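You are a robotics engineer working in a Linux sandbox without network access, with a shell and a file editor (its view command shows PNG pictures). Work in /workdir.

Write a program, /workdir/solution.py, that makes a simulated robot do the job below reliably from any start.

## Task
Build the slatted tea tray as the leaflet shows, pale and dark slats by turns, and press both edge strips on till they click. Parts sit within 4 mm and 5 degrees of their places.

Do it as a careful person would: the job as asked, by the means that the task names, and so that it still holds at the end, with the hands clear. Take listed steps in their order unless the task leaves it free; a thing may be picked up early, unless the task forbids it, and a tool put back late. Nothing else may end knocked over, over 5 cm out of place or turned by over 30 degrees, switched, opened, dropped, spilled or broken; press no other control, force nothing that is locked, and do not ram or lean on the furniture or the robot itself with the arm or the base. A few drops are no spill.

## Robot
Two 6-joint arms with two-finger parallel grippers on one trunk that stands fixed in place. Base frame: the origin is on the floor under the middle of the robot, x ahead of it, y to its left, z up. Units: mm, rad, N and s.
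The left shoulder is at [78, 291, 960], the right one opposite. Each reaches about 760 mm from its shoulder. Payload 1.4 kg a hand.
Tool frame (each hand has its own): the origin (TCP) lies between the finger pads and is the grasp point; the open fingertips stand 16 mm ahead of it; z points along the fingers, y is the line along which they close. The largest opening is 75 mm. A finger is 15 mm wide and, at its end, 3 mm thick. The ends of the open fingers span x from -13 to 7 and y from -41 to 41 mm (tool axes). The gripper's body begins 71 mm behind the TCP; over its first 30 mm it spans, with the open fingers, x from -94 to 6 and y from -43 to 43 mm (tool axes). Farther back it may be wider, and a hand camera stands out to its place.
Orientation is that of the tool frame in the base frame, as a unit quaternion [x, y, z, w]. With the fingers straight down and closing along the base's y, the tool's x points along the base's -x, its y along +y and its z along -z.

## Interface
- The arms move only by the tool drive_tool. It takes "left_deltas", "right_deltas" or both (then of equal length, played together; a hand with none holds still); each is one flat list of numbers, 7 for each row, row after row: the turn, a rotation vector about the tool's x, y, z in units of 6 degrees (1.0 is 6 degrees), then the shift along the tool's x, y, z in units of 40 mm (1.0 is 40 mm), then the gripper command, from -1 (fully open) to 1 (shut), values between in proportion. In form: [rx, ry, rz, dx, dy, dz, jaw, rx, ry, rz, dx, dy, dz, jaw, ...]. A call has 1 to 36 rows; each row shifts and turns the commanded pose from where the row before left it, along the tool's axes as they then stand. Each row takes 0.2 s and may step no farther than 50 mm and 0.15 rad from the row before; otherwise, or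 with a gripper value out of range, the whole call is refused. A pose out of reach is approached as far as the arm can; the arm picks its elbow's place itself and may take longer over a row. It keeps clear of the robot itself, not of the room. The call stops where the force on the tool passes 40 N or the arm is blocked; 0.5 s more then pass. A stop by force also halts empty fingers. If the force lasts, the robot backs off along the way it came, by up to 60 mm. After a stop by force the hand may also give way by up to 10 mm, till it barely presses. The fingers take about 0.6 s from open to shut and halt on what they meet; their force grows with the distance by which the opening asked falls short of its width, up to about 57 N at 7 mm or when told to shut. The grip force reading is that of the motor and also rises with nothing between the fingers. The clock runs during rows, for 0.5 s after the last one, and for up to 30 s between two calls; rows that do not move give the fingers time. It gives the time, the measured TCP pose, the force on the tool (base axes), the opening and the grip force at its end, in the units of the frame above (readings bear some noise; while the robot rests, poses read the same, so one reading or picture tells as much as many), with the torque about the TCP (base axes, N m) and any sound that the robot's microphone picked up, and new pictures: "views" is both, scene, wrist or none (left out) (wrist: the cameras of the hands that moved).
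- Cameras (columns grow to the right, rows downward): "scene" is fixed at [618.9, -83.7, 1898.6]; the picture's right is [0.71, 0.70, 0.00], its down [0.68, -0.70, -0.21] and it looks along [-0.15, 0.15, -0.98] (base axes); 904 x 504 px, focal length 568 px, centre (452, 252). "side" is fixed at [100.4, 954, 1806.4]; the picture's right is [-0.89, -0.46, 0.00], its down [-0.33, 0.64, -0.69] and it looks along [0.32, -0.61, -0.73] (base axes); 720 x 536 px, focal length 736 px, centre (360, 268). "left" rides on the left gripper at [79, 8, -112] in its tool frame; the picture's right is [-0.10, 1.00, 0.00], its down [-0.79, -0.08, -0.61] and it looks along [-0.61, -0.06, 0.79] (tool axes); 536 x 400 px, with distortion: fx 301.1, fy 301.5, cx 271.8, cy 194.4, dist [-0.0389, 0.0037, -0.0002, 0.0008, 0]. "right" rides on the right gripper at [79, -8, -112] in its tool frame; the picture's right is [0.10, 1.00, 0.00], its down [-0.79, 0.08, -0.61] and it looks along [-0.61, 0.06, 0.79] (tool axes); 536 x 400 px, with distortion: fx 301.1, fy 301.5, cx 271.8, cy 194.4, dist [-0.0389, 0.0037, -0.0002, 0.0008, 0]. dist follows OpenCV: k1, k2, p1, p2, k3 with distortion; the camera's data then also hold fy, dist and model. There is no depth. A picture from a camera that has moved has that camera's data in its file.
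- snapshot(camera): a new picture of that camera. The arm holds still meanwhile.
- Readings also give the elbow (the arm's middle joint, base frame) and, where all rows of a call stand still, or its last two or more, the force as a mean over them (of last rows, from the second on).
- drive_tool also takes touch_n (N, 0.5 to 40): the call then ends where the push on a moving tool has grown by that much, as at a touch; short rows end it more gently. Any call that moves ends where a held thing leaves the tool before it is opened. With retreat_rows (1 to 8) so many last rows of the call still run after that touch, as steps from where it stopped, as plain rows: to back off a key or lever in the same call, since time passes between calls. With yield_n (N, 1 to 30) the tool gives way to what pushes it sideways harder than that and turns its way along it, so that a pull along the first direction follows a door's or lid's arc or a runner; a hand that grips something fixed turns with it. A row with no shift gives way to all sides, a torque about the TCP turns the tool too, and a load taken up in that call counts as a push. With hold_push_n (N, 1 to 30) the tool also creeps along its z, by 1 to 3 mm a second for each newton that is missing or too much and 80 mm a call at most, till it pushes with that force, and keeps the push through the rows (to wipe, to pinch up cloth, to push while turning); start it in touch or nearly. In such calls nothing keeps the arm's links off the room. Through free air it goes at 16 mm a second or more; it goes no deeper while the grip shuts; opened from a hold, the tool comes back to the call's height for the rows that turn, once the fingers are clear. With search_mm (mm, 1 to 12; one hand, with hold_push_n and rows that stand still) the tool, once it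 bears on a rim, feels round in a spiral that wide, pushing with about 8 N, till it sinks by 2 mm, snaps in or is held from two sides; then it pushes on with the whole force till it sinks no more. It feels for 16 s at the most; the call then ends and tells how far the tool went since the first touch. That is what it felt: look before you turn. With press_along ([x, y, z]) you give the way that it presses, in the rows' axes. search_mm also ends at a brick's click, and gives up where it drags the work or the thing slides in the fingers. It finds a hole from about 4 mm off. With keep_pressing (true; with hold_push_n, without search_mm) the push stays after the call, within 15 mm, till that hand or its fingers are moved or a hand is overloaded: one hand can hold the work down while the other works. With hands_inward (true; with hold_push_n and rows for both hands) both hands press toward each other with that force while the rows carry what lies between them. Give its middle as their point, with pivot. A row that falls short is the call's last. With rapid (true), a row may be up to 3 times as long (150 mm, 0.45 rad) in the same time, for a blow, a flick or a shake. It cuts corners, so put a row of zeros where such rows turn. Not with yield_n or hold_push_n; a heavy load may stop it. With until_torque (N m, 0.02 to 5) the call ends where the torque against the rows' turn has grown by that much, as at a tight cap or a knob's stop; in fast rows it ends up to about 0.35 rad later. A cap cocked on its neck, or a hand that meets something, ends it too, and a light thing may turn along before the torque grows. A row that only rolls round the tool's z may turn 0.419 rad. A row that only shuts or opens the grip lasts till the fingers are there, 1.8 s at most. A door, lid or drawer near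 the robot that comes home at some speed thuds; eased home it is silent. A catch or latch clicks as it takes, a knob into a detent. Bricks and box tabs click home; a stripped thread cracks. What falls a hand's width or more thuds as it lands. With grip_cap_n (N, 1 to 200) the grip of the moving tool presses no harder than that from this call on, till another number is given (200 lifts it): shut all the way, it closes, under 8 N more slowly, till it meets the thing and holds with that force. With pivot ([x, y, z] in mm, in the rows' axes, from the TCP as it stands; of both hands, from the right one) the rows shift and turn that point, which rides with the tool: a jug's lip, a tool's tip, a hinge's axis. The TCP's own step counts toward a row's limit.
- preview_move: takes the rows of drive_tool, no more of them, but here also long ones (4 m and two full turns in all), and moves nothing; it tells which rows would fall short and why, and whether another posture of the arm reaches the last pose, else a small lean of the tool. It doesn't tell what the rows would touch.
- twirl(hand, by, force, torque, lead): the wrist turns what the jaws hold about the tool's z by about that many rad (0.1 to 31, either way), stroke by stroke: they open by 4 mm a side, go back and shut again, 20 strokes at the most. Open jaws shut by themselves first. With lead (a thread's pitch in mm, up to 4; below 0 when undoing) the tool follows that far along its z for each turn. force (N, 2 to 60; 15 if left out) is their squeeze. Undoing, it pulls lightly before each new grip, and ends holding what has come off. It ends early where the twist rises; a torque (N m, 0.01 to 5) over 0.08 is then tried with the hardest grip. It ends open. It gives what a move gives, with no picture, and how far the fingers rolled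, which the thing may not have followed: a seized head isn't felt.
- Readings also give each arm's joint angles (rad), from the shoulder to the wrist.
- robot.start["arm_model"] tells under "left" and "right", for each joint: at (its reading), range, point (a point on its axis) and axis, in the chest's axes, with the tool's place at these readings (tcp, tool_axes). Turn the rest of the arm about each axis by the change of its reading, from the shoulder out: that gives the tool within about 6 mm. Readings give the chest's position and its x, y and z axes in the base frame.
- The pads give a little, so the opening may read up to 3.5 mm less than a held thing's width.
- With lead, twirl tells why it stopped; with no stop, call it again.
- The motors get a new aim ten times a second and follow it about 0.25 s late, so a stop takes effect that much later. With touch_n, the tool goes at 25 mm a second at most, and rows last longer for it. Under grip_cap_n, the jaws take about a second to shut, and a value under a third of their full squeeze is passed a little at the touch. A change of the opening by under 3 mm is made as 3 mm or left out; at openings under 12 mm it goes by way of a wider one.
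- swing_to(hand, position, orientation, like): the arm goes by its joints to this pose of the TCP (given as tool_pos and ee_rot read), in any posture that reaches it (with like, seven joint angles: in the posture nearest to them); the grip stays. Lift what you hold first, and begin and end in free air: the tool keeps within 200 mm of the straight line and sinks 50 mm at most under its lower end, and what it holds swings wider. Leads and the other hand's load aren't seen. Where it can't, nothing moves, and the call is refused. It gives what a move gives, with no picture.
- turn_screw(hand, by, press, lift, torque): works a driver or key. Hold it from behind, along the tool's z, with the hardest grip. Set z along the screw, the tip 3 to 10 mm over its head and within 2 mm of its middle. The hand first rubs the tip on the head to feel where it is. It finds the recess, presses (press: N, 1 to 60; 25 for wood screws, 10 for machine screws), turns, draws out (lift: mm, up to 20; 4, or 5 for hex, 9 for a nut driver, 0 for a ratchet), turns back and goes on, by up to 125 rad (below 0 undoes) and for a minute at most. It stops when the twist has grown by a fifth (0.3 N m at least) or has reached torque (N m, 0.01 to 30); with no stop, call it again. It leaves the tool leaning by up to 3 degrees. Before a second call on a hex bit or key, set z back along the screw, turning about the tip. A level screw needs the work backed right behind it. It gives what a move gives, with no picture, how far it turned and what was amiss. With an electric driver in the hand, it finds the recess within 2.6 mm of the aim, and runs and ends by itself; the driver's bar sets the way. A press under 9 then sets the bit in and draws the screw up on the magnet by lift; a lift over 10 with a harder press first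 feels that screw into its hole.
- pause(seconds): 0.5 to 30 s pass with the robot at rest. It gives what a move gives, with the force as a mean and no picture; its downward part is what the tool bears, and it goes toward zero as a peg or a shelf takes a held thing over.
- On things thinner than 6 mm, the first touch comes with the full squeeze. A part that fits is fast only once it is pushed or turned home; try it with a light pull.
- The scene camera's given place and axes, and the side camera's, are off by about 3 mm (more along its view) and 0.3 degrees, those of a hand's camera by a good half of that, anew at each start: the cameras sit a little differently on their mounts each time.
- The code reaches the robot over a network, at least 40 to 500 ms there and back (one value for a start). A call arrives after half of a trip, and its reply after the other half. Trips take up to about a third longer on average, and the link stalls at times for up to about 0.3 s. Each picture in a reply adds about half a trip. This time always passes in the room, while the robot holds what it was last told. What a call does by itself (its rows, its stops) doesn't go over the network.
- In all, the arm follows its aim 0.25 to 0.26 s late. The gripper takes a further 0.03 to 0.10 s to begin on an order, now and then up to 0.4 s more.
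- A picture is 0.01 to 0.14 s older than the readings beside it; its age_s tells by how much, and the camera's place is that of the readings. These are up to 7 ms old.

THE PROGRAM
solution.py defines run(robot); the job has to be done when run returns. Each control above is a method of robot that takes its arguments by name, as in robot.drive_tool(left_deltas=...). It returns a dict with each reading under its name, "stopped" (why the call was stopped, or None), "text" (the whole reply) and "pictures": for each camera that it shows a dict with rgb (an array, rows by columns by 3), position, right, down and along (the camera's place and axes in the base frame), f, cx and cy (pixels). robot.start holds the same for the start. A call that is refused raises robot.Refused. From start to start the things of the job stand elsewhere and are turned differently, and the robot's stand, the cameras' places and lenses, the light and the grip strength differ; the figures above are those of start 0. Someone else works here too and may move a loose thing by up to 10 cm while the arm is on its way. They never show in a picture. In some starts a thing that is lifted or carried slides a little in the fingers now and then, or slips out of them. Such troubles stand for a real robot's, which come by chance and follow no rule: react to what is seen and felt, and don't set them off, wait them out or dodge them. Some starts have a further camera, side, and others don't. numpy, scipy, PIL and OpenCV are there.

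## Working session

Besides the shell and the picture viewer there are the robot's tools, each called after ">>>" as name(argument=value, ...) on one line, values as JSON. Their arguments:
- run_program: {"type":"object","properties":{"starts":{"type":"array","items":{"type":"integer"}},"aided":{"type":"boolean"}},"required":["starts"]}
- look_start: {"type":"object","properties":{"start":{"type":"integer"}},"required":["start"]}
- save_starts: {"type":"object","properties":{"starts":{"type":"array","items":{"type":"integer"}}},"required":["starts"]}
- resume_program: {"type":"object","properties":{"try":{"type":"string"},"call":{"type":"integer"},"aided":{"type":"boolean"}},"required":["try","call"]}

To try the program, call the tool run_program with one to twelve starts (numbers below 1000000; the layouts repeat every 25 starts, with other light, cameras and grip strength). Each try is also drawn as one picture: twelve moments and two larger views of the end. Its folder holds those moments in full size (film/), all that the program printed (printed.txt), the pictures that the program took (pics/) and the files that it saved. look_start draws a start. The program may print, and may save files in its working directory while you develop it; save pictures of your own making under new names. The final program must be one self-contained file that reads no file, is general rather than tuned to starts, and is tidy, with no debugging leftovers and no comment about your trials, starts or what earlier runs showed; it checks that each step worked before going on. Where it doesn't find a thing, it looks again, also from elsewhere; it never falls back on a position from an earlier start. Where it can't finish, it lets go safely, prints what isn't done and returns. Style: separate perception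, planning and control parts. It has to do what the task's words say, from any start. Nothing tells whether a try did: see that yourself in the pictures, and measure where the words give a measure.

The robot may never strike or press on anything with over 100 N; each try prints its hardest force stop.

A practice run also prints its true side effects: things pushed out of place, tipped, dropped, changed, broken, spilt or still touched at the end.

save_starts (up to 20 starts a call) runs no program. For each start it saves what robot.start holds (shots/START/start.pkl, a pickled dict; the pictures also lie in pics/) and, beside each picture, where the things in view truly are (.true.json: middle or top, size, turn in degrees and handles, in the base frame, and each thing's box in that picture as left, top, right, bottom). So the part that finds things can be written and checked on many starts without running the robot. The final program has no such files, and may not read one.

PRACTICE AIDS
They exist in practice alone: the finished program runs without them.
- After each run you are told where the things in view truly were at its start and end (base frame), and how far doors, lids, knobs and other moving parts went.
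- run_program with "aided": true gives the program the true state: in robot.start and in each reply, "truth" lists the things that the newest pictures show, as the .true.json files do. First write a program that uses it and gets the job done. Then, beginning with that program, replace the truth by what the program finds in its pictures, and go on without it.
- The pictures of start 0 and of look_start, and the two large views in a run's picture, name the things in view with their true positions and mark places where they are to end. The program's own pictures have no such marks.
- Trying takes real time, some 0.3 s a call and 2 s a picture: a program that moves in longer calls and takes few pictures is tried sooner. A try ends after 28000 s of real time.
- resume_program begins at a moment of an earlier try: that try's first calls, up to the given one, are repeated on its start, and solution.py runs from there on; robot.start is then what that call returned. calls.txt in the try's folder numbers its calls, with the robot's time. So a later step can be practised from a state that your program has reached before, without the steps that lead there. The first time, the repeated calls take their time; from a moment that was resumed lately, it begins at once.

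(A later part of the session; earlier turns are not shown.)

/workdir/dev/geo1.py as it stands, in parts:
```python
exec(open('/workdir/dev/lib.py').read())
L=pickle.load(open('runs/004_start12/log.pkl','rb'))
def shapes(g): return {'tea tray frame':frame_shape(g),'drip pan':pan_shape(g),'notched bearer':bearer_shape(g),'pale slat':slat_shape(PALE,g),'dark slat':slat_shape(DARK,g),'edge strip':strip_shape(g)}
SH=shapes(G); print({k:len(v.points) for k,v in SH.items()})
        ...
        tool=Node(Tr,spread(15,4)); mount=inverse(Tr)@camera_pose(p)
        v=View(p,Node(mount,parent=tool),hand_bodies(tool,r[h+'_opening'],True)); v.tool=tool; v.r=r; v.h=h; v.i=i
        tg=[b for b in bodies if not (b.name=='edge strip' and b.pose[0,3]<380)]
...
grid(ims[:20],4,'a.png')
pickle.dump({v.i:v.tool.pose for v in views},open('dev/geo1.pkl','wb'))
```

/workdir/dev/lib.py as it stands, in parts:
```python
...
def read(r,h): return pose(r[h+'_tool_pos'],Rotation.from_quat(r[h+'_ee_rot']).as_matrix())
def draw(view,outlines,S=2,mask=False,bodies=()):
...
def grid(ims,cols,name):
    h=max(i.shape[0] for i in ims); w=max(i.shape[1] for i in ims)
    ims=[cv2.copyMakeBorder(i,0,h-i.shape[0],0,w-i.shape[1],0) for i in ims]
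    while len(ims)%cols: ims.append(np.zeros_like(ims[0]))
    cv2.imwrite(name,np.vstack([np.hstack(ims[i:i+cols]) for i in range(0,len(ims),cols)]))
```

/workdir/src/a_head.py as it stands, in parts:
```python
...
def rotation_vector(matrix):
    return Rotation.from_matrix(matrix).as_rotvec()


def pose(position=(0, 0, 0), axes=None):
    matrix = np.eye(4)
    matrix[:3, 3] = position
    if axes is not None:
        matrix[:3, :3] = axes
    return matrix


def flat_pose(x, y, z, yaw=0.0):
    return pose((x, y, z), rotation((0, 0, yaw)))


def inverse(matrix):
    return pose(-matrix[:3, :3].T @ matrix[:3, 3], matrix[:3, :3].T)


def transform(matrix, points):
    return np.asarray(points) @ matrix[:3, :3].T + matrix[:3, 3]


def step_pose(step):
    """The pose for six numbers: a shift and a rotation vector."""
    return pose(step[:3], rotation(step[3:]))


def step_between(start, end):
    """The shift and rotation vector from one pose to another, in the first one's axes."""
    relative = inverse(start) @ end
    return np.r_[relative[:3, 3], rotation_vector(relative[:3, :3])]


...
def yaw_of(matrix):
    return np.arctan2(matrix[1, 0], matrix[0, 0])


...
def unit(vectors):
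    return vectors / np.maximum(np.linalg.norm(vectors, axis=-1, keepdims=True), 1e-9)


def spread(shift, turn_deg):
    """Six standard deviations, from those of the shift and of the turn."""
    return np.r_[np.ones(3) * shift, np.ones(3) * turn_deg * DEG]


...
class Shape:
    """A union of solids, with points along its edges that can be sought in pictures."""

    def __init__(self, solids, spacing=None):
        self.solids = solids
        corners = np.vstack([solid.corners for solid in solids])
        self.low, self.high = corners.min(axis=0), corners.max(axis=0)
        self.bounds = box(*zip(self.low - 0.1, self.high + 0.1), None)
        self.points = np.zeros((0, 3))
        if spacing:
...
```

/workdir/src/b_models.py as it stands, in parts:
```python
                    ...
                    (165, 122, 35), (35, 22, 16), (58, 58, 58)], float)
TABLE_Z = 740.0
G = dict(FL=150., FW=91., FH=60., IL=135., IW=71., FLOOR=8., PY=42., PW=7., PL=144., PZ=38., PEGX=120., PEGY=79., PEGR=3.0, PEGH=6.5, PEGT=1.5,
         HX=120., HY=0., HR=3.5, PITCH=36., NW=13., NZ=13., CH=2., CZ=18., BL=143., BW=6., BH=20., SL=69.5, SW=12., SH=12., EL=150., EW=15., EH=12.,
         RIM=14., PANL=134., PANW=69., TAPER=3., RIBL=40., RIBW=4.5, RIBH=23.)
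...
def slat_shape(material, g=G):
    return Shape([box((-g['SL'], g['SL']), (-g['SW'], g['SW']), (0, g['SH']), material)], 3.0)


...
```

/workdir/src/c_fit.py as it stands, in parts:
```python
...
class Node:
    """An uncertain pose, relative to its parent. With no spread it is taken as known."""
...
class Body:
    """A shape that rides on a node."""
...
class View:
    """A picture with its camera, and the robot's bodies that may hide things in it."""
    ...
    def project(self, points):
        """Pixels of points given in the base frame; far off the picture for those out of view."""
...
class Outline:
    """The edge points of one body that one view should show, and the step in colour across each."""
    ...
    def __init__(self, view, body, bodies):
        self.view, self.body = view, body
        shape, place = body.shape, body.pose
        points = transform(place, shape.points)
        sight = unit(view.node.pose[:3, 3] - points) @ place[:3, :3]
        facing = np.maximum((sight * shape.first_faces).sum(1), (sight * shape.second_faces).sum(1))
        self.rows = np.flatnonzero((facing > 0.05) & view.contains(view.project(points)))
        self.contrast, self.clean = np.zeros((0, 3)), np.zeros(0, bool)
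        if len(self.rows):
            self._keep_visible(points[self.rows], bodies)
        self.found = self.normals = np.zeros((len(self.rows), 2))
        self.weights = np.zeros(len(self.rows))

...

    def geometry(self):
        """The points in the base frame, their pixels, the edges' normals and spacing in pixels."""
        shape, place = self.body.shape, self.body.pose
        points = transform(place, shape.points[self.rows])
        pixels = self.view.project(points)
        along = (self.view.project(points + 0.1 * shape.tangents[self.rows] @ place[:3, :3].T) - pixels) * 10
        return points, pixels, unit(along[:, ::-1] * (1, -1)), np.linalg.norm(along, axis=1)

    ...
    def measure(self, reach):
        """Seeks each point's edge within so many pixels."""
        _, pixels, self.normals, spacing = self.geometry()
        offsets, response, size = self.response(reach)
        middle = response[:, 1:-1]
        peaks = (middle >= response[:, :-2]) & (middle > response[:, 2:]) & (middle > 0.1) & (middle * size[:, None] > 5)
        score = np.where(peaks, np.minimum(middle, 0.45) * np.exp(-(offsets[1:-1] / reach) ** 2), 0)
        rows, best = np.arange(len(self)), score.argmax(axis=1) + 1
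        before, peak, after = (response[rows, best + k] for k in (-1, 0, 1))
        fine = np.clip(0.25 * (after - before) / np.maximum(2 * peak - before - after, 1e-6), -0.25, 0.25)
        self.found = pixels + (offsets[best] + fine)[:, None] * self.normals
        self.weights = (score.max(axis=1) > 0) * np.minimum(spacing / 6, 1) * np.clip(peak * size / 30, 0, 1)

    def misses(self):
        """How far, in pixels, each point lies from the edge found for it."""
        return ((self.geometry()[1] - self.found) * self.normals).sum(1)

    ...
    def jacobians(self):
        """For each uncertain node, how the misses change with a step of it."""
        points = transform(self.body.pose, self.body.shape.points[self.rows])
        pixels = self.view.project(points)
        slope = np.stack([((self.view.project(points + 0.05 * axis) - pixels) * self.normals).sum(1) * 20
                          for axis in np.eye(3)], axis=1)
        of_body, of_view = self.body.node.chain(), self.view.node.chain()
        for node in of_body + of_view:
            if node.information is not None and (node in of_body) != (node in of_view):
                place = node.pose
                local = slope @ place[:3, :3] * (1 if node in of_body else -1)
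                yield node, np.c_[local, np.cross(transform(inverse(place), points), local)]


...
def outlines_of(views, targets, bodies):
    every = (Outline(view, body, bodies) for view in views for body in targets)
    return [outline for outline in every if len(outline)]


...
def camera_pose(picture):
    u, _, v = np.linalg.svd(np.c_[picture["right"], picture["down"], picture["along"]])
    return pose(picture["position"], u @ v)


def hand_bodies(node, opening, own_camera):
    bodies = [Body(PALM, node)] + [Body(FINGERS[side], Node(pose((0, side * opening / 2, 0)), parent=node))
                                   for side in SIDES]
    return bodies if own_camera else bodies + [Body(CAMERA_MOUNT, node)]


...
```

View /workdir/a.png

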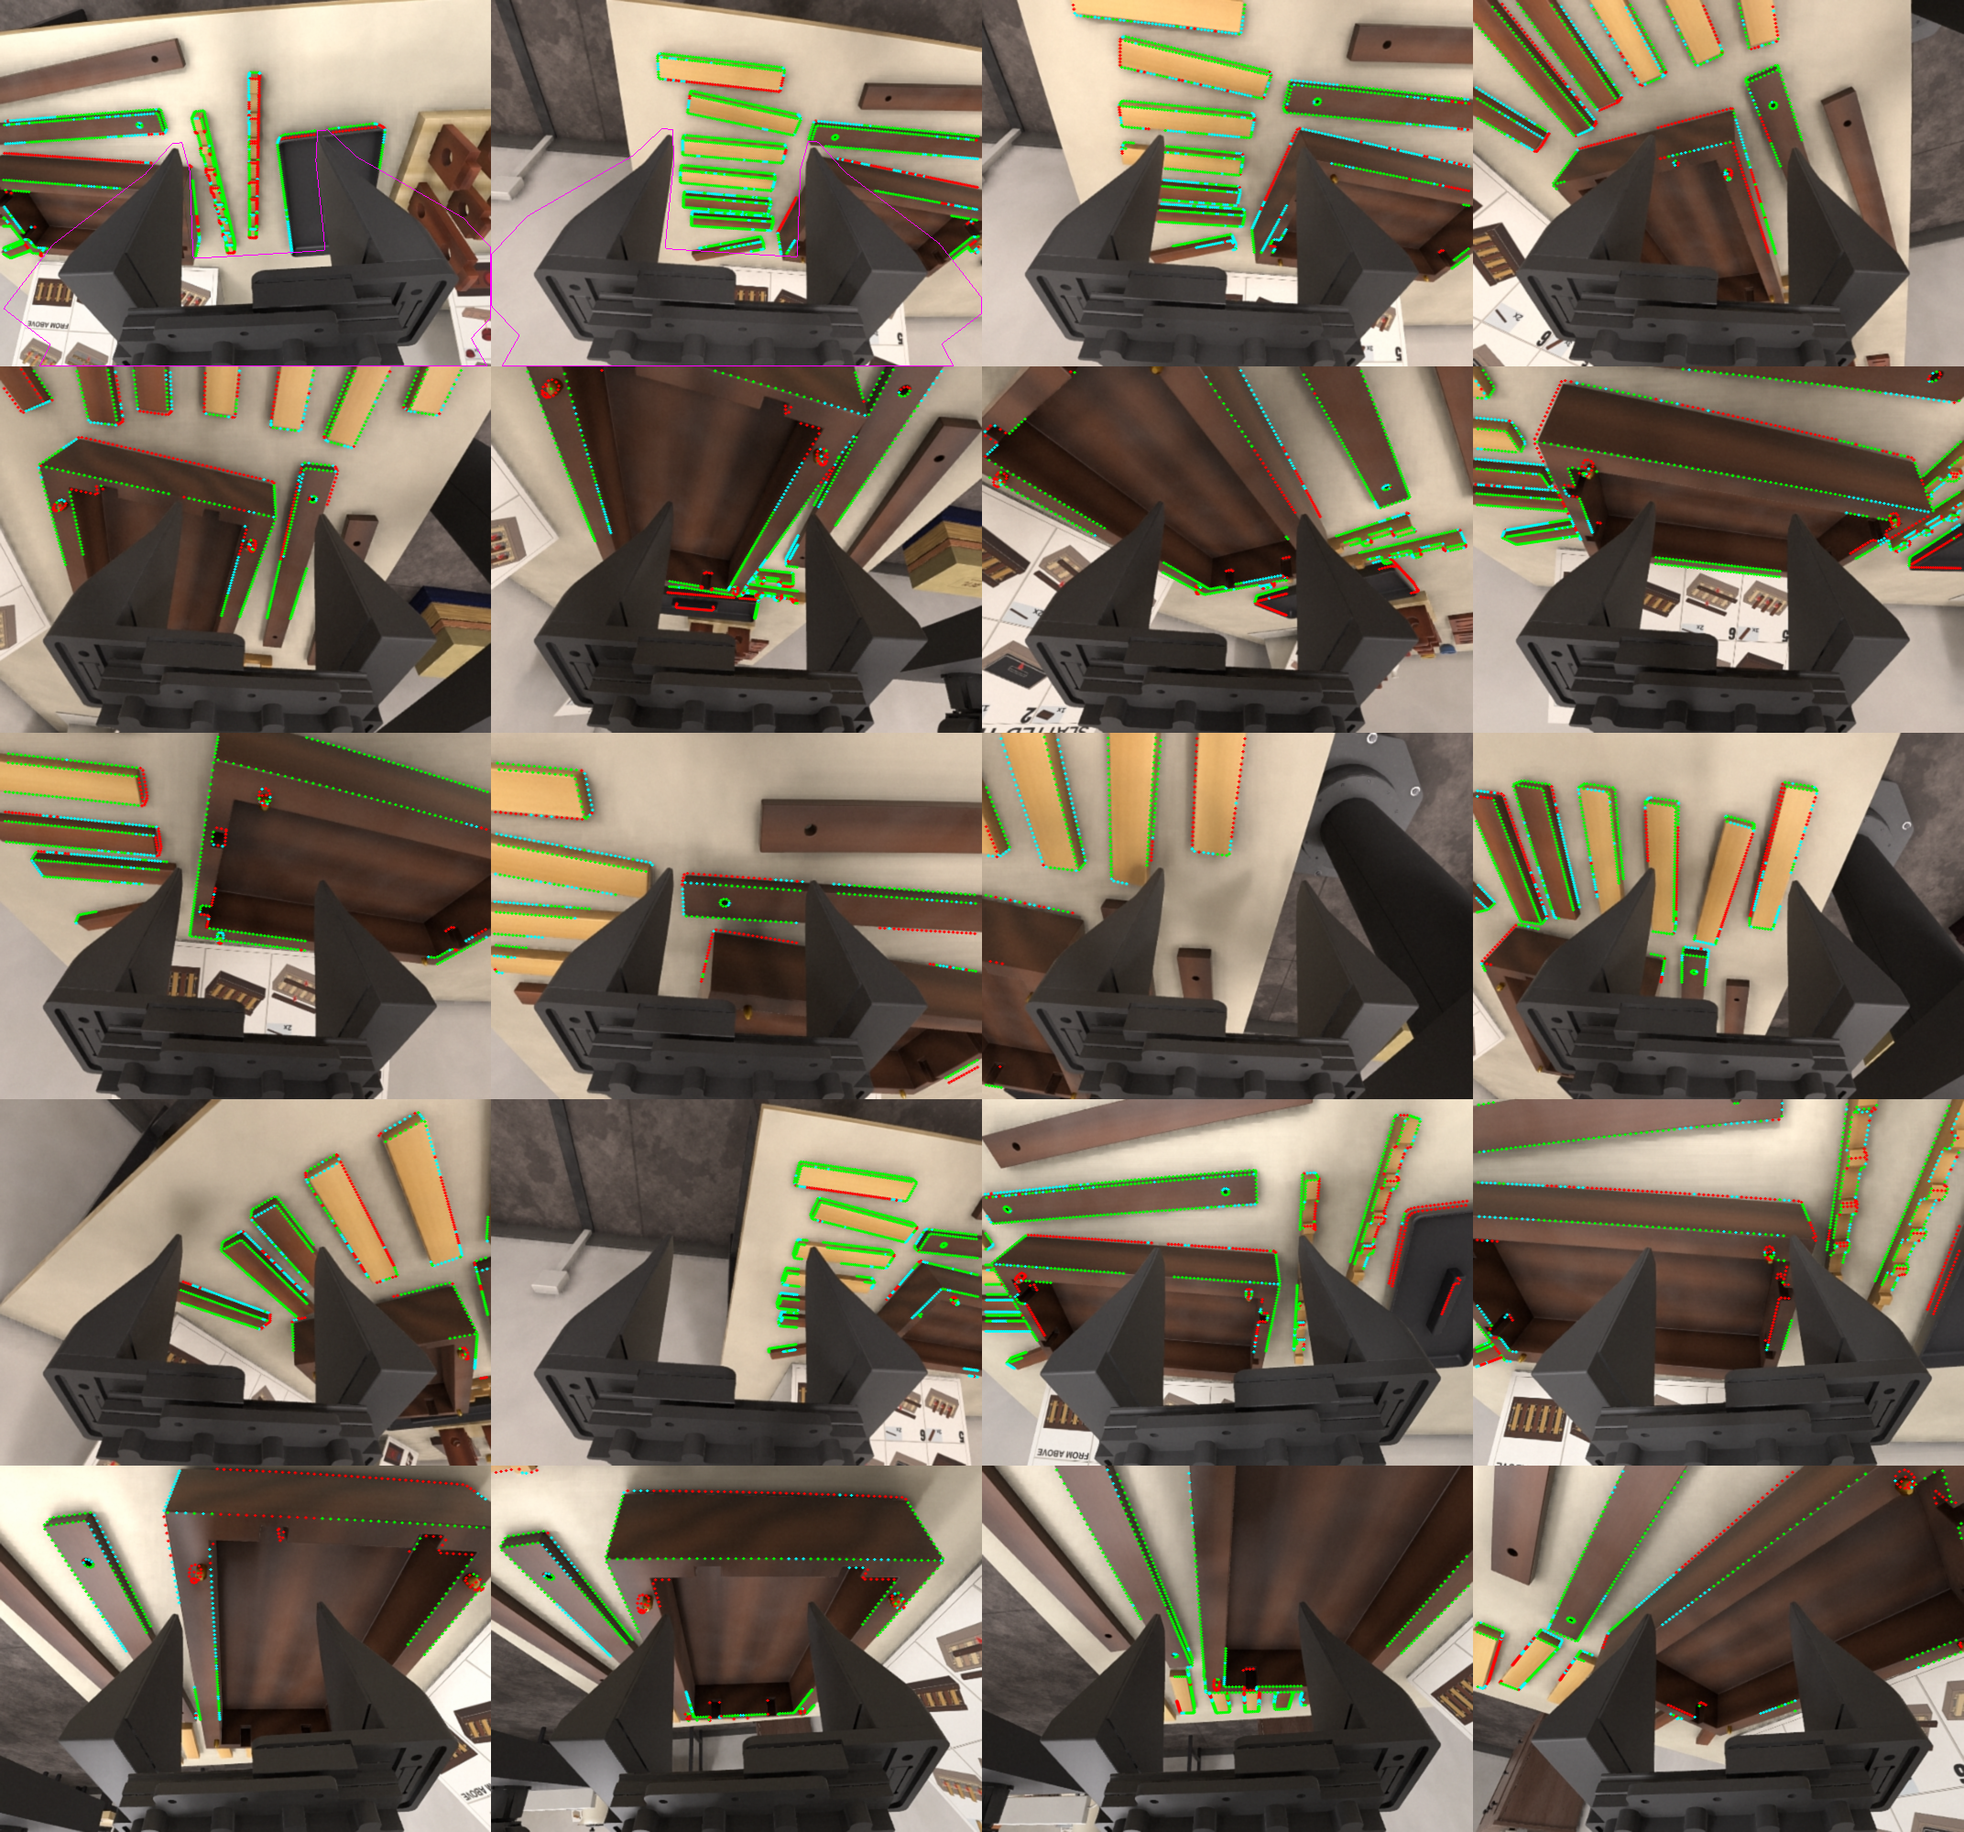

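```bash
cd /workdir; cat > dev/geo2.py <<'EOF'
exec(open('/workdir/dev/lib.py').read())
from scipy.spatial import cKDTree
L=pickle.load(open('runs/004_start12/log.pkl','rb')); TP=pickle.load(open('dev/geo1.pkl','rb'))
MK={'tea tray frame':frame_shape,'drip pan':pan_shape,'notched bearer':bearer_shape,'pale slat':lambda g:slat_shape(PALE,g),'dark slat':lambda g:slat_shape(DARK,g),'edge strip':strip_shape}
PAR={'tea tray frame':'FH IL IW PY PW PL PZ PEGX PEGY PEGR PEGH PEGT','drip pan':'RIM TAPER RIBL RIBW RIBH PANL PANW','notched bearer':'PITCH NW NZ CH CZ BL BW BH','pale slat':'SL SW SH','dark slat':'SL SW SH','edge strip':'HX HR EL EW EH'}
names=sorted(set(' '.join(PAR.values()).split()),key=' '.join(PAR.values()).split().index)
Outline.LEAST_CONTRAST=10
g=dict(G); g.update(json.loads(sys.argv[1]) if len(sys.argv)>1 else {})
T=[t for t in L[1][2]['truth'] if t['name'] in MK and not (t['name']=='edge strip' and t['centre'][0]<380)]
bodies=[Body(None,Node(flat_pose(*t['centre'][:2],740,t['yaw']*DEG),spread((.5,.5,.01),(.01,.01,.4)))) for t in T]
for b,t in zip(bodies,T): b.name=t['name']
views=[]
for i,(h,_,r) in enumerate(L):
    if i in TP:
        p=r['pictures'][h]; Tr=read(r,h)
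        tool=Node(Tr,spread(15,4)); mount=inverse(Tr)@camera_pose(p); tool.local=TP[i]
        v=View(p,Node(mount,parent=tool),hand_bodies(tool,r[h+'_opening'],True)); v.tool=tool; v.h=h; v.i=i; views.append(v)
nodes=[v.tool for v in views]+[b.node for b in bodies]; bleed=0
for it,reach in enumerate((10,8,6,5,4,3,3,2.5,2,2)):
    SH={k:f(g) for k,f in MK.items()}; D={}
    for k,s in SH.items():
        key=lambda s:np.c_[s.points,5*(s.first_faces+s.second_faces)]
        for n in PAR[k].split():
            s2=MK[k]({**g,n:g[n]+0.02}); j=cKDTree(key(s2)).query(key(s))[1]
            d=s2.points[j]-s.points; t=unit(s.tangents); d=(d-t*(d*t).sum(1)[:,None])/0.02; d[np.linalg.norm(d,axis=1)>6]=0; D[k,n]=d
    for b in bodies: b.shape=SH[b.name]
    O=outlines_of(views,bodies,bodies); N=6*len(nodes); M=N+len(names)+1
    H=np.zeros((M,M)); gr=np.zeros(M)
    for k,nd in enumerate(nodes):
        H[6*k:6*k+6,6*k:6*k+6]+=nd.information; gr[6*k:6*k+6]+=nd.information@step_between(nd.mean,nd.local)
    H[N:,N:]+=np.eye(M-N)*0.3; allm=[]
    for o in O:
        o.measure(reach); sg=np.sign(o.contrast.sum(1)); m=o.misses()-bleed*sg; J=np.zeros((len(o),M)); J[:,-1]=-sg
        for nd,j in o.jacobians(): k=nodes.index(nd); J[:,6*k:6*k+6]=j
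        pts,px,_,_=o.geometry()
        for n in PAR[o.body.name].split():
            J[:,N+names.index(n)]=((o.view.project(pts+0.02*D[o.body.name,n][o.rows]@o.body.pose[:3,:3].T)-px)*o.normals).sum(1)*50
        w=o.weights/(1+(m/(0.6*reach))**2)**2/0.64
        H+=J.T@(w[:,None]*J); gr+=J.T@(w*m); allm.append(m[o.weights>0])
    st=-np.linalg.solve(H,gr)
    for k,nd in enumerate(nodes): nd.local=nd.local@step_pose(st[6*k:6*k+6])
    for k,n in enumerate(names): g[n]+=st[N+k]
    bleed+=st[-1]
    print(it,np.median(np.abs(np.concatenate(allm))),bleed)
sd=np.sqrt(np.diag(np.linalg.inv(H)))[N:]
print(' '.join('%s=%.2f(%.2f)'%(n,g[n],s) for n,s in zip(names,sd)))
for b in bodies: print(b.name,b.pose[:2,3],round(yaw_of(b.pose)/DEG,2),end='; ')
O=outlines_of(views,bodies,bodies)
for o in O: o.measure(2)
grid([draw(v,O,1.8) for v in views if v.i in (18,22,29,30,31,10)],2,'a.png')
pickle.dump({v.i:v.tool.pose for v in views},open('dev/geo2.pkl','wb'))
EOF
time python3 dev/geo2.py '{"FH":62,"PEGY":77,"PEGH":5,"PL":143.9,"PW":6.6}'
```

```text
0 0.6016700541309057 -0.10773130662704972
1 0.3381315531192363 -0.12156924970475226
2 0.3051777911402697 -0.10134926717443715
3 0.28211802227737176 -0.08145149030538681
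4 0.2678745393818036 -0.06561931635951732
5 0.25680300385965116 -0.04843774779894569
6 0.24926996900114332 -0.03967693715929596
7 0.2439687390043612 -0.027503120662887563
8 0.23107343518854495 -0.013758152317188525
9 0.22215031405309527 -0.004113688581285673
FH=58.83(0.08) IL=136.79(0.06) IW=71.45(0.05) PY=40.23(0.11) PW=6.63(0.11) PL=144.73(0.10) PZ=32.85(0.36) PEGX=120.54(0.08) PEGY=76.32(0.07) PEGR=2.71(0.06) PEGH=7.90(0.17) PEGT=-0.09(0.22) RIM=20.56(0.13) TAPER=5.16(0.13) RIBL=45.67(1.83) RIBW=6.14(1.83) RIBH=20.59(1.83) PANL=133.11(0.23) PANW=68.42(0.10) PITCH=36.62(0.04) NW=12.82(0.13) NZ=12.05(0.08) CH=-0.71(0.15) CZ=15.70(1.83) BL=141.58(0.15) BW=6.01(0.02) BH=18.98(0.08) SL=69.34(0.09) SW=12.01(0.02) SH=10.41(0.08) HX=120.69(0.12) HR=3.75(0.07) EL=150.43(0.08) EW=14.92(0.02) EH=10.99(0.09)
tea tray frame [566.83  27.78] -97.31; drip pan [570.26 398.44] 5.33; notched bearer [501.23 282.57] -4.07; notched bearer [547.18 222.42] 1.72; pale slat [ 354.13 -259.72] -90.24; dark slat [ 563.   -234.75] -91.02; pale slat [ 402.05 -227.32] -97.15; dark slat [ 607.29 -221.18] -90.02; pale slat [ 457.   -233.76] -90.05; dark slat [ 690.96 -222.67] -66.56; pale slat [ 509.83 -238.43] -91.27; edge strip [417.27  16.56] -88.74; 
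real	0m26.316s
user	0m30.161s
sys	0m0.128s
```

View /workdir/a.png

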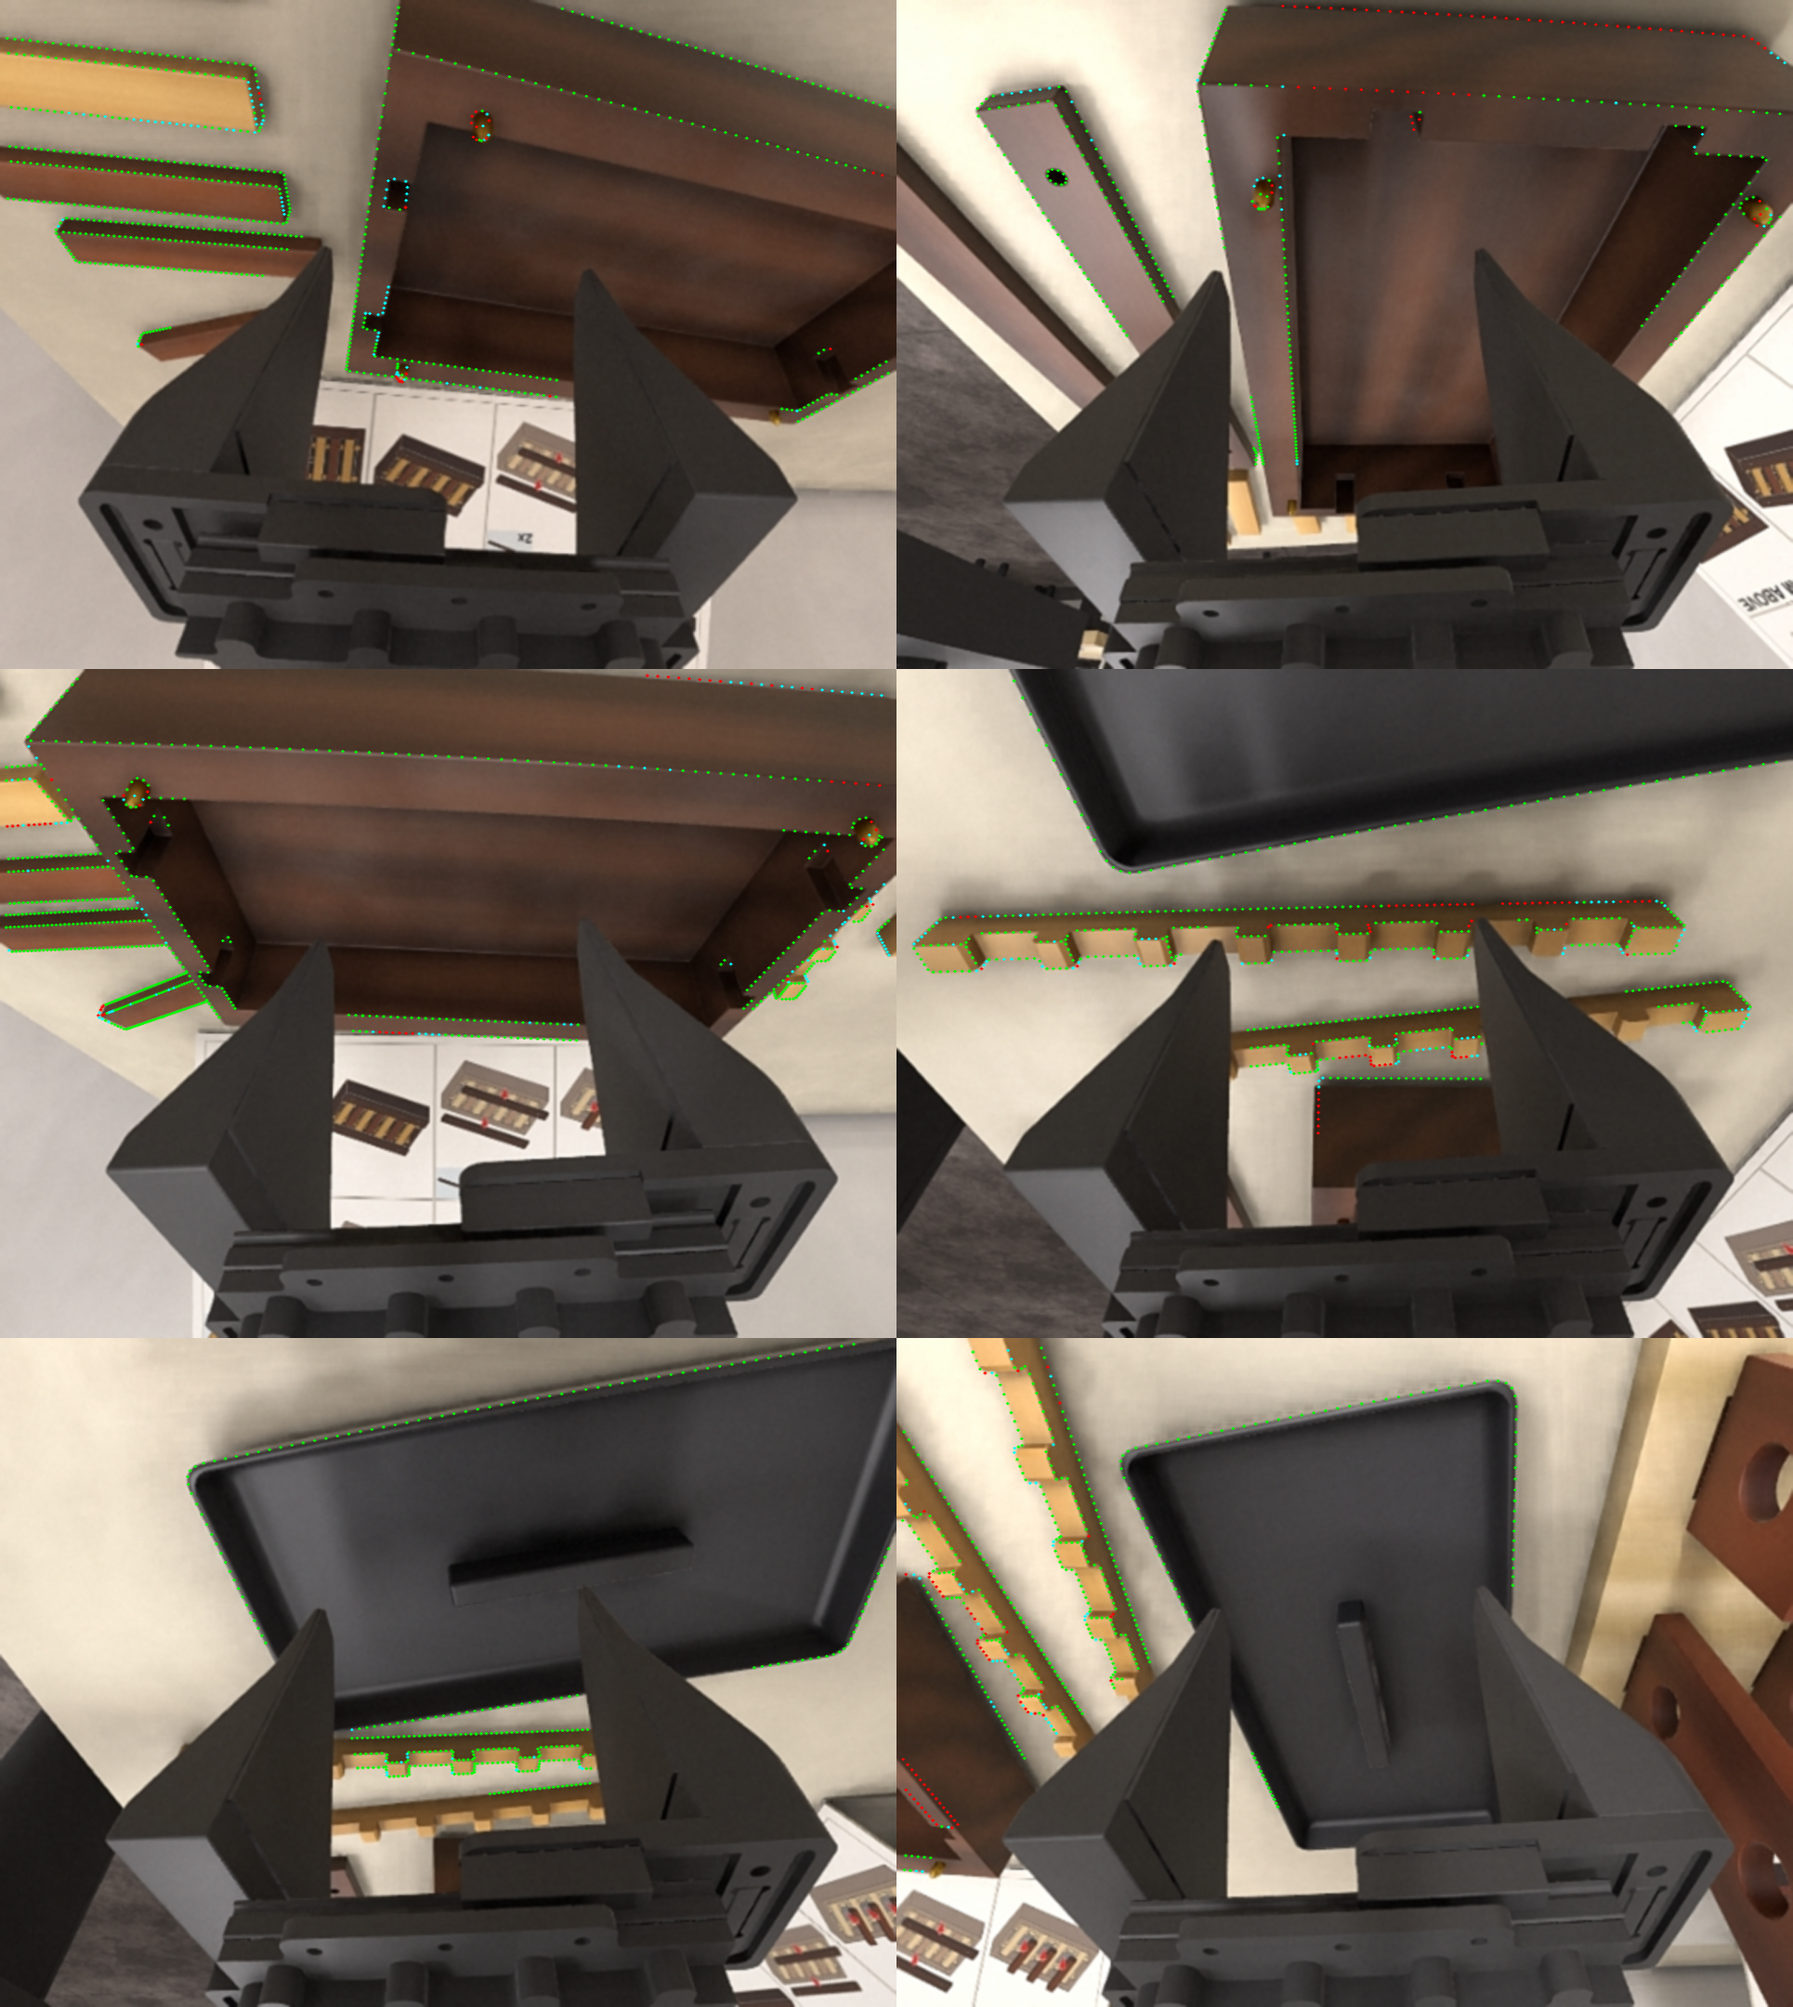

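```bash
cd /workdir; python3 - <<'EOF'
import re
s=open('src/c_fit.py').read()
s=s.replace('''    def geometry(self):
        """The points in the base frame, their pixels, the edges' normals and spacing in pixels."""
        shape, place = self.body.shape, self.body.pose
        points = transform(place, shape.points[self.rows])
''','''    def points(self):
        """The points in the base frame. Edges that rest on the table show a little above it."""
        return transform(self.body.pose, self.body.shape.points[self.rows]) + self.resting[self.rows] * SINK

    def geometry(self):
        """The points in the base frame, their pixels, the edges' normals and spacing in pixels."""
        shape, place, points = self.body.shape, self.body.pose, self.points()
''')
s=s.replace('''        sight = unit(view.node''','''        self.resting = np.outer(points[:, 2] < TABLE_Z + 0.8, UP)
        sight = unit(view.node''')
s=s.replace('''        points = transform(self.body.pose, self.body.shape.points[self.rows])
        pixels = self.view''','''        points = self.points()
        pixels = self.view''')
open('src/c_fit.py','w').write(s)
s=open('src/b_models.py').read()
s=s.replace("TABLE_Z = 740.0\n","TABLE_Z = 740.0\nSINK = 1.2\n")
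open('src/b_models.py','w').write(s)
s=open('dev/geo2.py').read()
s=s.replace("'RIM TAPER RIBL RIBW RIBH PANL PANW'","'RIM TAPER'").replace("'PITCH NW NZ CH CZ BL BW BH'","'PITCH NW NZ BL'").replace("'SL SW SH'","'SL SW'").replace("'HX HR EL EW EH'","'HX HR EW'").replace("PEGH PEGT","PEGH").replace('geo1.pkl','geo2.pkl').replace("(10,8,6,5,4,3,3,2.5,2,2)","(5,4,3,3,3,2.5,2,2,2,2)")
s=s.replace("M=N+len(names)+1","M=N+len(names)+2").replace("        w=o.weights/","        J[:,-2]=((o.view.project(pts+0.02*o.resting[o.rows])-px)*o.normals).sum(1)*50\n        w=o.weights/").replace("bleed+=st[-1]","bleed+=st[-1]; SINK+=st[-2]").replace(",bleed)",",bleed,SINK)")
s=s.replace("grid([draw(v,O,1.8) for v in views if v.i in (18,22,29,30,31,10)],2,'a.png')","D={v.i:draw(v,O,6) for v in views if v.i in (18,22,29,28)}\ngrid([D[22][300:900,200:1100],D[29][700:1300,0:900],D[18][200:800,2400:3300],D[29][700:1300,1900:2800]],2,'a.png')")
open('dev/geo2.py','w').write(s)
EOF
time python3 dev/geo2.py '{"FH":60,"PEGY":76,"PEGH":6,"PL":144,"PW":6.6,"PY":40,"IL":136,"PZ":34,"RIM":21,"TAPER":5,"PITCH":36.5,"CH":1.5,"CZ":18}'
```

```text
0 0.8388664287822888 -0.022797528549396217 1.40192200028361
1 0.286869753035674 -0.02098530950646321 1.3097782520494305
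2 0.2705896151391492 -0.00928751673178763 1.224966341583948
3 0.2601120455845666 -0.0034637871465159776 1.1799677247187643
4 0.2567044955732552 -0.0026682629829445966 1.1598970169688074
5 0.25134735722068774 0.005693692646580128 1.1086919954883476
6 0.23941384015694828 0.01730805775224524 1.0473561175544652
7 0.22977851460052448 0.025073869039407257 1.0039508399017079
8 0.2253434579914398 0.030489772407418375 0.975282464911526
9 0.2222299480140121 0.03333142867482153 0.96022063687799
FH=60.20(0.06) IL=136.73(0.06) IW=71.44(0.05) PY=40.16(0.10) PW=6.68(0.10) PL=144.70(0.10) PZ=34.17(0.35) PEGX=120.41(0.08) PEGY=76.30(0.07) PEGR=2.76(0.06) PEGH=7.35(0.25) RIM=20.92(0.11) TAPER=4.75(0.12) PITCH=36.90(0.03) NW=12.54(0.04) NZ=12.95(0.05) BL=142.72(0.12) SL=69.34(0.09) SW=11.90(0.02) HX=120.38(0.11) HR=3.79(0.07) EW=14.95(0.02)
tea tray frame [566.43  27.77] -97.21; drip pan [570.27 399.07] 5.55; notched bearer [501.48 282.42] -3.87; notched bearer [547.96 222.37] 1.85; pale slat [ 353.6  -260.06] -90.33; dark slat [ 563.07 -234.68] -90.95; pale slat [ 401.97 -227.49] -97.05; dark slat [ 607.32 -221.01] -89.97; pale slat [ 457.04 -233.91] -89.87; dark slat [ 691.   -222.44] -66.4; pale slat [ 509.92 -238.5 ] -91.08; edge strip [416.99  16.41] -88.63; 
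real	0m25.876s
user	0m29.591s
sys	0m0.196s
```

View /workdir/a.png

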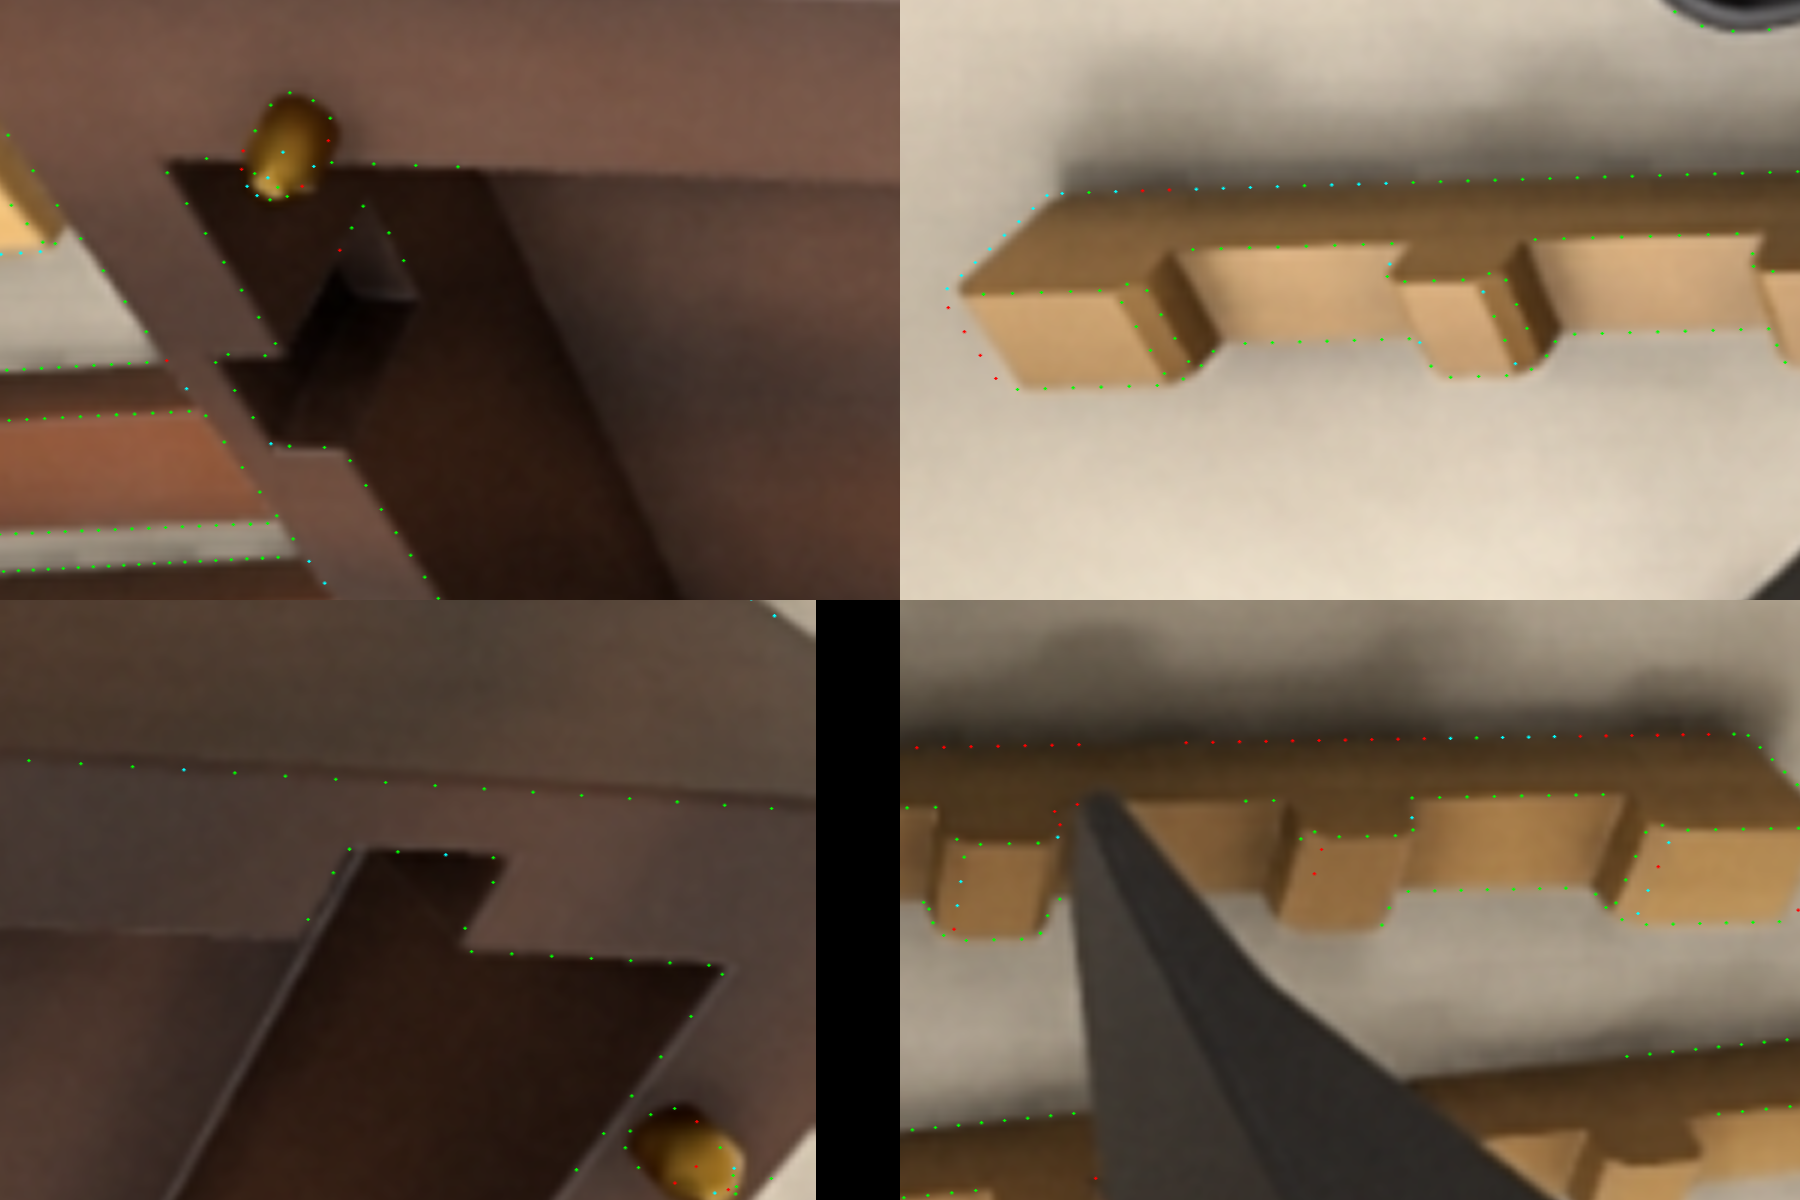

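```bash
cd /workdir; python3 - <<'EOF'
s=open('src/c_fit.py').read()
s=s.replace("np.clip(peak * size / 30, 0, 1)\n","np.clip(peak * size / 30, 0, 1)\n        self.weights *= 1 - 0.8 * self.resting[self.rows, 2]\n")
open('src/c_fit.py','w').write(s)
s=open('dev/geo2.py').read()
s=s.replace("(5,4,3,3,3,2.5,2,2,2,2)","(5,4,4,3,3,3,3,3,2.5,2.5,2,2,2,2,2,2)").replace("'RIM TAPER'","'RIM TAPER PANL PANW'").replace("'HX HR EW'","'HX HR EW EL'").replace("'FH IL","'FH FL FW IL")
open('dev/geo2.py','w').write(s)
EOF
time python3 dev/geo2.py '{"FH":60,"PEGY":76,"PEGH":7,"PL":144.5,"PW":6.6,"PY":40,"IL":136.5,"PZ":34,"RIM":21,"TAPER":5,"PITCH":37.2,"CH":1.5,"CZ":18,"NW":12.6}' | tail -4
cat > dev/err1.py <<'EOF'
exec(open('/workdir/dev/lib.py').read())
L=pickle.load(open('runs/004_start12/log.pkl','rb')); TP=pickle.load(open('dev/geo2.pkl','rb'))
for i,T in TP.items():
    h,_,r=L[i]; R=read(r,h)
    print(i,h,np.array(r[h+'_joint angles'])[[0,1,3,4,5,6]],'dp',T[:3,3]-R[:3,3],'dr base',rotation_vector(T[:3,:3]@R[:3,:3].T)/DEG)
EOF
python3 dev/err1.py
```

```text
14 0.20697930093972636 -0.021429797807665987 1.0169237650766119
15 0.20598546190309544 -0.020800878791760714 1.01221674144616
FH=60.73(0.06) FL=149.69(0.11) FW=90.69(0.09) IL=136.32(0.11) IW=71.13(0.08) PY=39.91(0.11) PW=6.67(0.09) PL=144.28(0.14) PZ=34.72(0.35) PEGX=120.13(0.11) PEGY=75.94(0.10) PEGR=2.84(0.05) PEGH=6.50(0.24) RIM=21.06(0.11) TAPER=4.84(0.20) PANL=133.87(0.23) PANW=68.80(0.10) PITCH=36.92(0.04) NW=12.58(0.04) NZ=12.72(0.06) BL=142.81(0.16) SL=69.09(0.10) SW=11.92(0.02) HX=120.17(0.14) HR=3.74(0.07) EW=14.89(0.03) EL=149.75(0.13)
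tea tray frame [565.67  27.23] -97.21; drip pan [570.29 398.83] 5.6; notched bearer [501.73 282.13] -3.78; notched bearer [548.22 222.1 ] 1.94; pale slat [ 354.   -259.84] -90.35; dark slat [ 562.84 -234.37] -90.97; pale slat [ 402.18 -227.44] -97.05; dark slat [ 607.04 -220.59] -89.98; pale slat [ 457.2  -233.88] -89.96; dark slat [ 690.7 -221.9] -66.42; pale slat [ 509.98 -238.35] -91.15; edge strip [417.2   16.03] -88.63; 1 left [0.   0.15 1.73 1.25 1.57 0.01] dp [-0.03 -0.99  0.14] dr base [-2.68 -2.22  1.29]
3 right [0.16 0.17 1.76 1.22 1.57 0.15] dp [-2.74  1.94  0.07] dr base [ 1.8  -3.32  1.19]
4 right [0.25 0.5  1.51 1.13 1.57 0.25] dp [-3.01  0.77  0.6 ] dr base [ 1.96 -2.96  1.19]
5 right [ 0.43  0.75  1.18  1.21  1.57 -0.62] dp [-1.38  1.32  0.58] dr base [ 2.28 -2.6   1.12]
6 right [ 0.43  0.81  1.12  1.21  1.57 -1.13] dp [0.03 1.91 0.6 ] dr base [ 2.47 -2.46  1.17]
7 right [ 0.42  0.98  0.83  1.19  1.26 -1.13] dp [0.13 1.9  2.77] dr base [ 2.09 -2.91  1.5 ]
8 right [ 0.58  0.84  1.12  0.85  1.49 -0.2 ] dp [-2.28  0.74  2.76] dr base [ 1.67 -2.25  1.57]
9 right [0.69 0.74 1.3  0.76 1.84 0.64] dp [-5.69  3.18  1.63] dr base [ 1.43 -1.19  1.6 ]
10 right [0.45 0.86 1.1  0.94 1.69 0.44] dp [-4.78  2.75  2.67] dr base [ 1.48 -2.14  1.61]
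11 right [0.5  0.72 1.58 0.84 1.58 0.5 ] dp [-2.02  2.99  0.65] dr base [ 1.45 -1.71  0.71]
12 right [ 0.48  0.41  2.11  0.63  1.57 -1.09] dp [-0.56  5.92 -0.47] dr base [ 2.28 -3.05  1.4 ]
13 right [ 0.13  0.38  1.91  0.85  1.57 -1.44] dp [1.14 2.51 2.34] dr base [ 2.03 -3.46  1.38]
14 right [-0.04  0.98  0.95  1.1   1.45 -0.82] dp [-2.63 -2.75  5.03] dr base [ 0.67 -3.68  1.3 ]
15 right [-0.3   0.23  1.69  1.22  1.57 -0.31] dp [-1.82 -1.75  1.48] dr base [ 0.54 -3.94  1.46]
16 left [0.37 0.57 1.4  1.18 1.57 0.36] dp [-1.9  -1.03  0.43] dr base [-3.07 -0.87  1.63]
17 left [0.35 0.99 0.86 1.29 1.57 0.35] dp [-2.36 -1.54  0.51] dr base [-3.04 -0.71  1.43]
18 left [ 0.36  1.03  0.85  1.2   1.42 -1.2 ] dp [-0.27  1.01 -0.23] dr base [-2.51 -0.8   1.27]
19 left [ 0.25  1.09  0.73  1.23  1.24 -1.31] dp [0.2  2.68 1.52] dr base [-2.39 -1.13  1.25]
20 left [ 0.5   0.98  0.88  1.15  1.34 -1.06] dp [-0.72  0.55 -0.29] dr base [-2.51 -0.28  1.06]
21 left [ 0.53  0.95  0.95  1.08  1.52 -0.26] dp [-2.17  1.25 -0.73] dr base [-2.79 -0.05  1.13]
22 left [0.58 0.95 0.89 1.   1.76 0.55] dp [-3.4   0.03 -0.21] dr base [-3.26  0.06  0.55]
23 left [ 0.48  0.65  1.48  1.01  1.57 -1.09] dp [-2.26 -0.47 -1.78] dr base [-2.94 -0.65  1.35]
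24 left [ 0.57  0.53  1.9   0.71  1.57 -1.  ] dp [-2.33  0.34 -1.46] dr base [-2.73 -0.49  1.75]
25 left [0.26 0.65 1.7  0.79 1.58 0.25] dp [-1.71 -0.86  0.44] dr base [-3.17 -1.23  1.29]
26 left [0.13 0.63 1.74 0.78 1.58 0.14] dp [-0.87 -0.41  0.39] dr base [-3.06 -1.5   1.37]
27 left [0.05 0.78 1.48 0.88 1.58 0.05] dp [-0.62  0.52  0.72] dr base [-2.84 -1.91  1.39]
28 left [ 0.01  0.72  1.53  0.89  1.57 -1.55] dp [ 0.36  1.3  -0.02] dr base [-2.64 -2.27  1.45]
29 left [ 0.1   0.88  1.27  0.99  1.57 -1.47] dp [-0.05  3.51 -0.3 ] dr base [-2.78 -1.96  1.66]
30 left [-0.16  0.87  1.19  1.08  1.58 -1.72] dp [1.02 3.09 0.45] dr base [-2.08 -2.7   1.55]
31 left [-0.21  0.91  1.11  1.12  1.57 -0.21] dp [ 0.36  2.03 -0.38] dr base [-2.55 -2.42  1.3 ]
32 left [-0.2   1.15  0.75  1.23  1.57 -0.2 ] dp [-0.31  4.9  -0.41] dr base [-2.65 -2.47  1.57]
33 left [-0.15  0.8   1.19  1.16  1.57 -0.93] dp [-0.14  4.11 -0.53] dr base [-2.27 -2.54  1.7 ]
34 left [-0.    0.47  1.56  1.11  1.57 -0.  ] dp [-0.13  1.66  0.35] dr base [-2.86 -2.    1.51]
real	0m38.838s
user	0m44.761s
sys	0m0.140s
```

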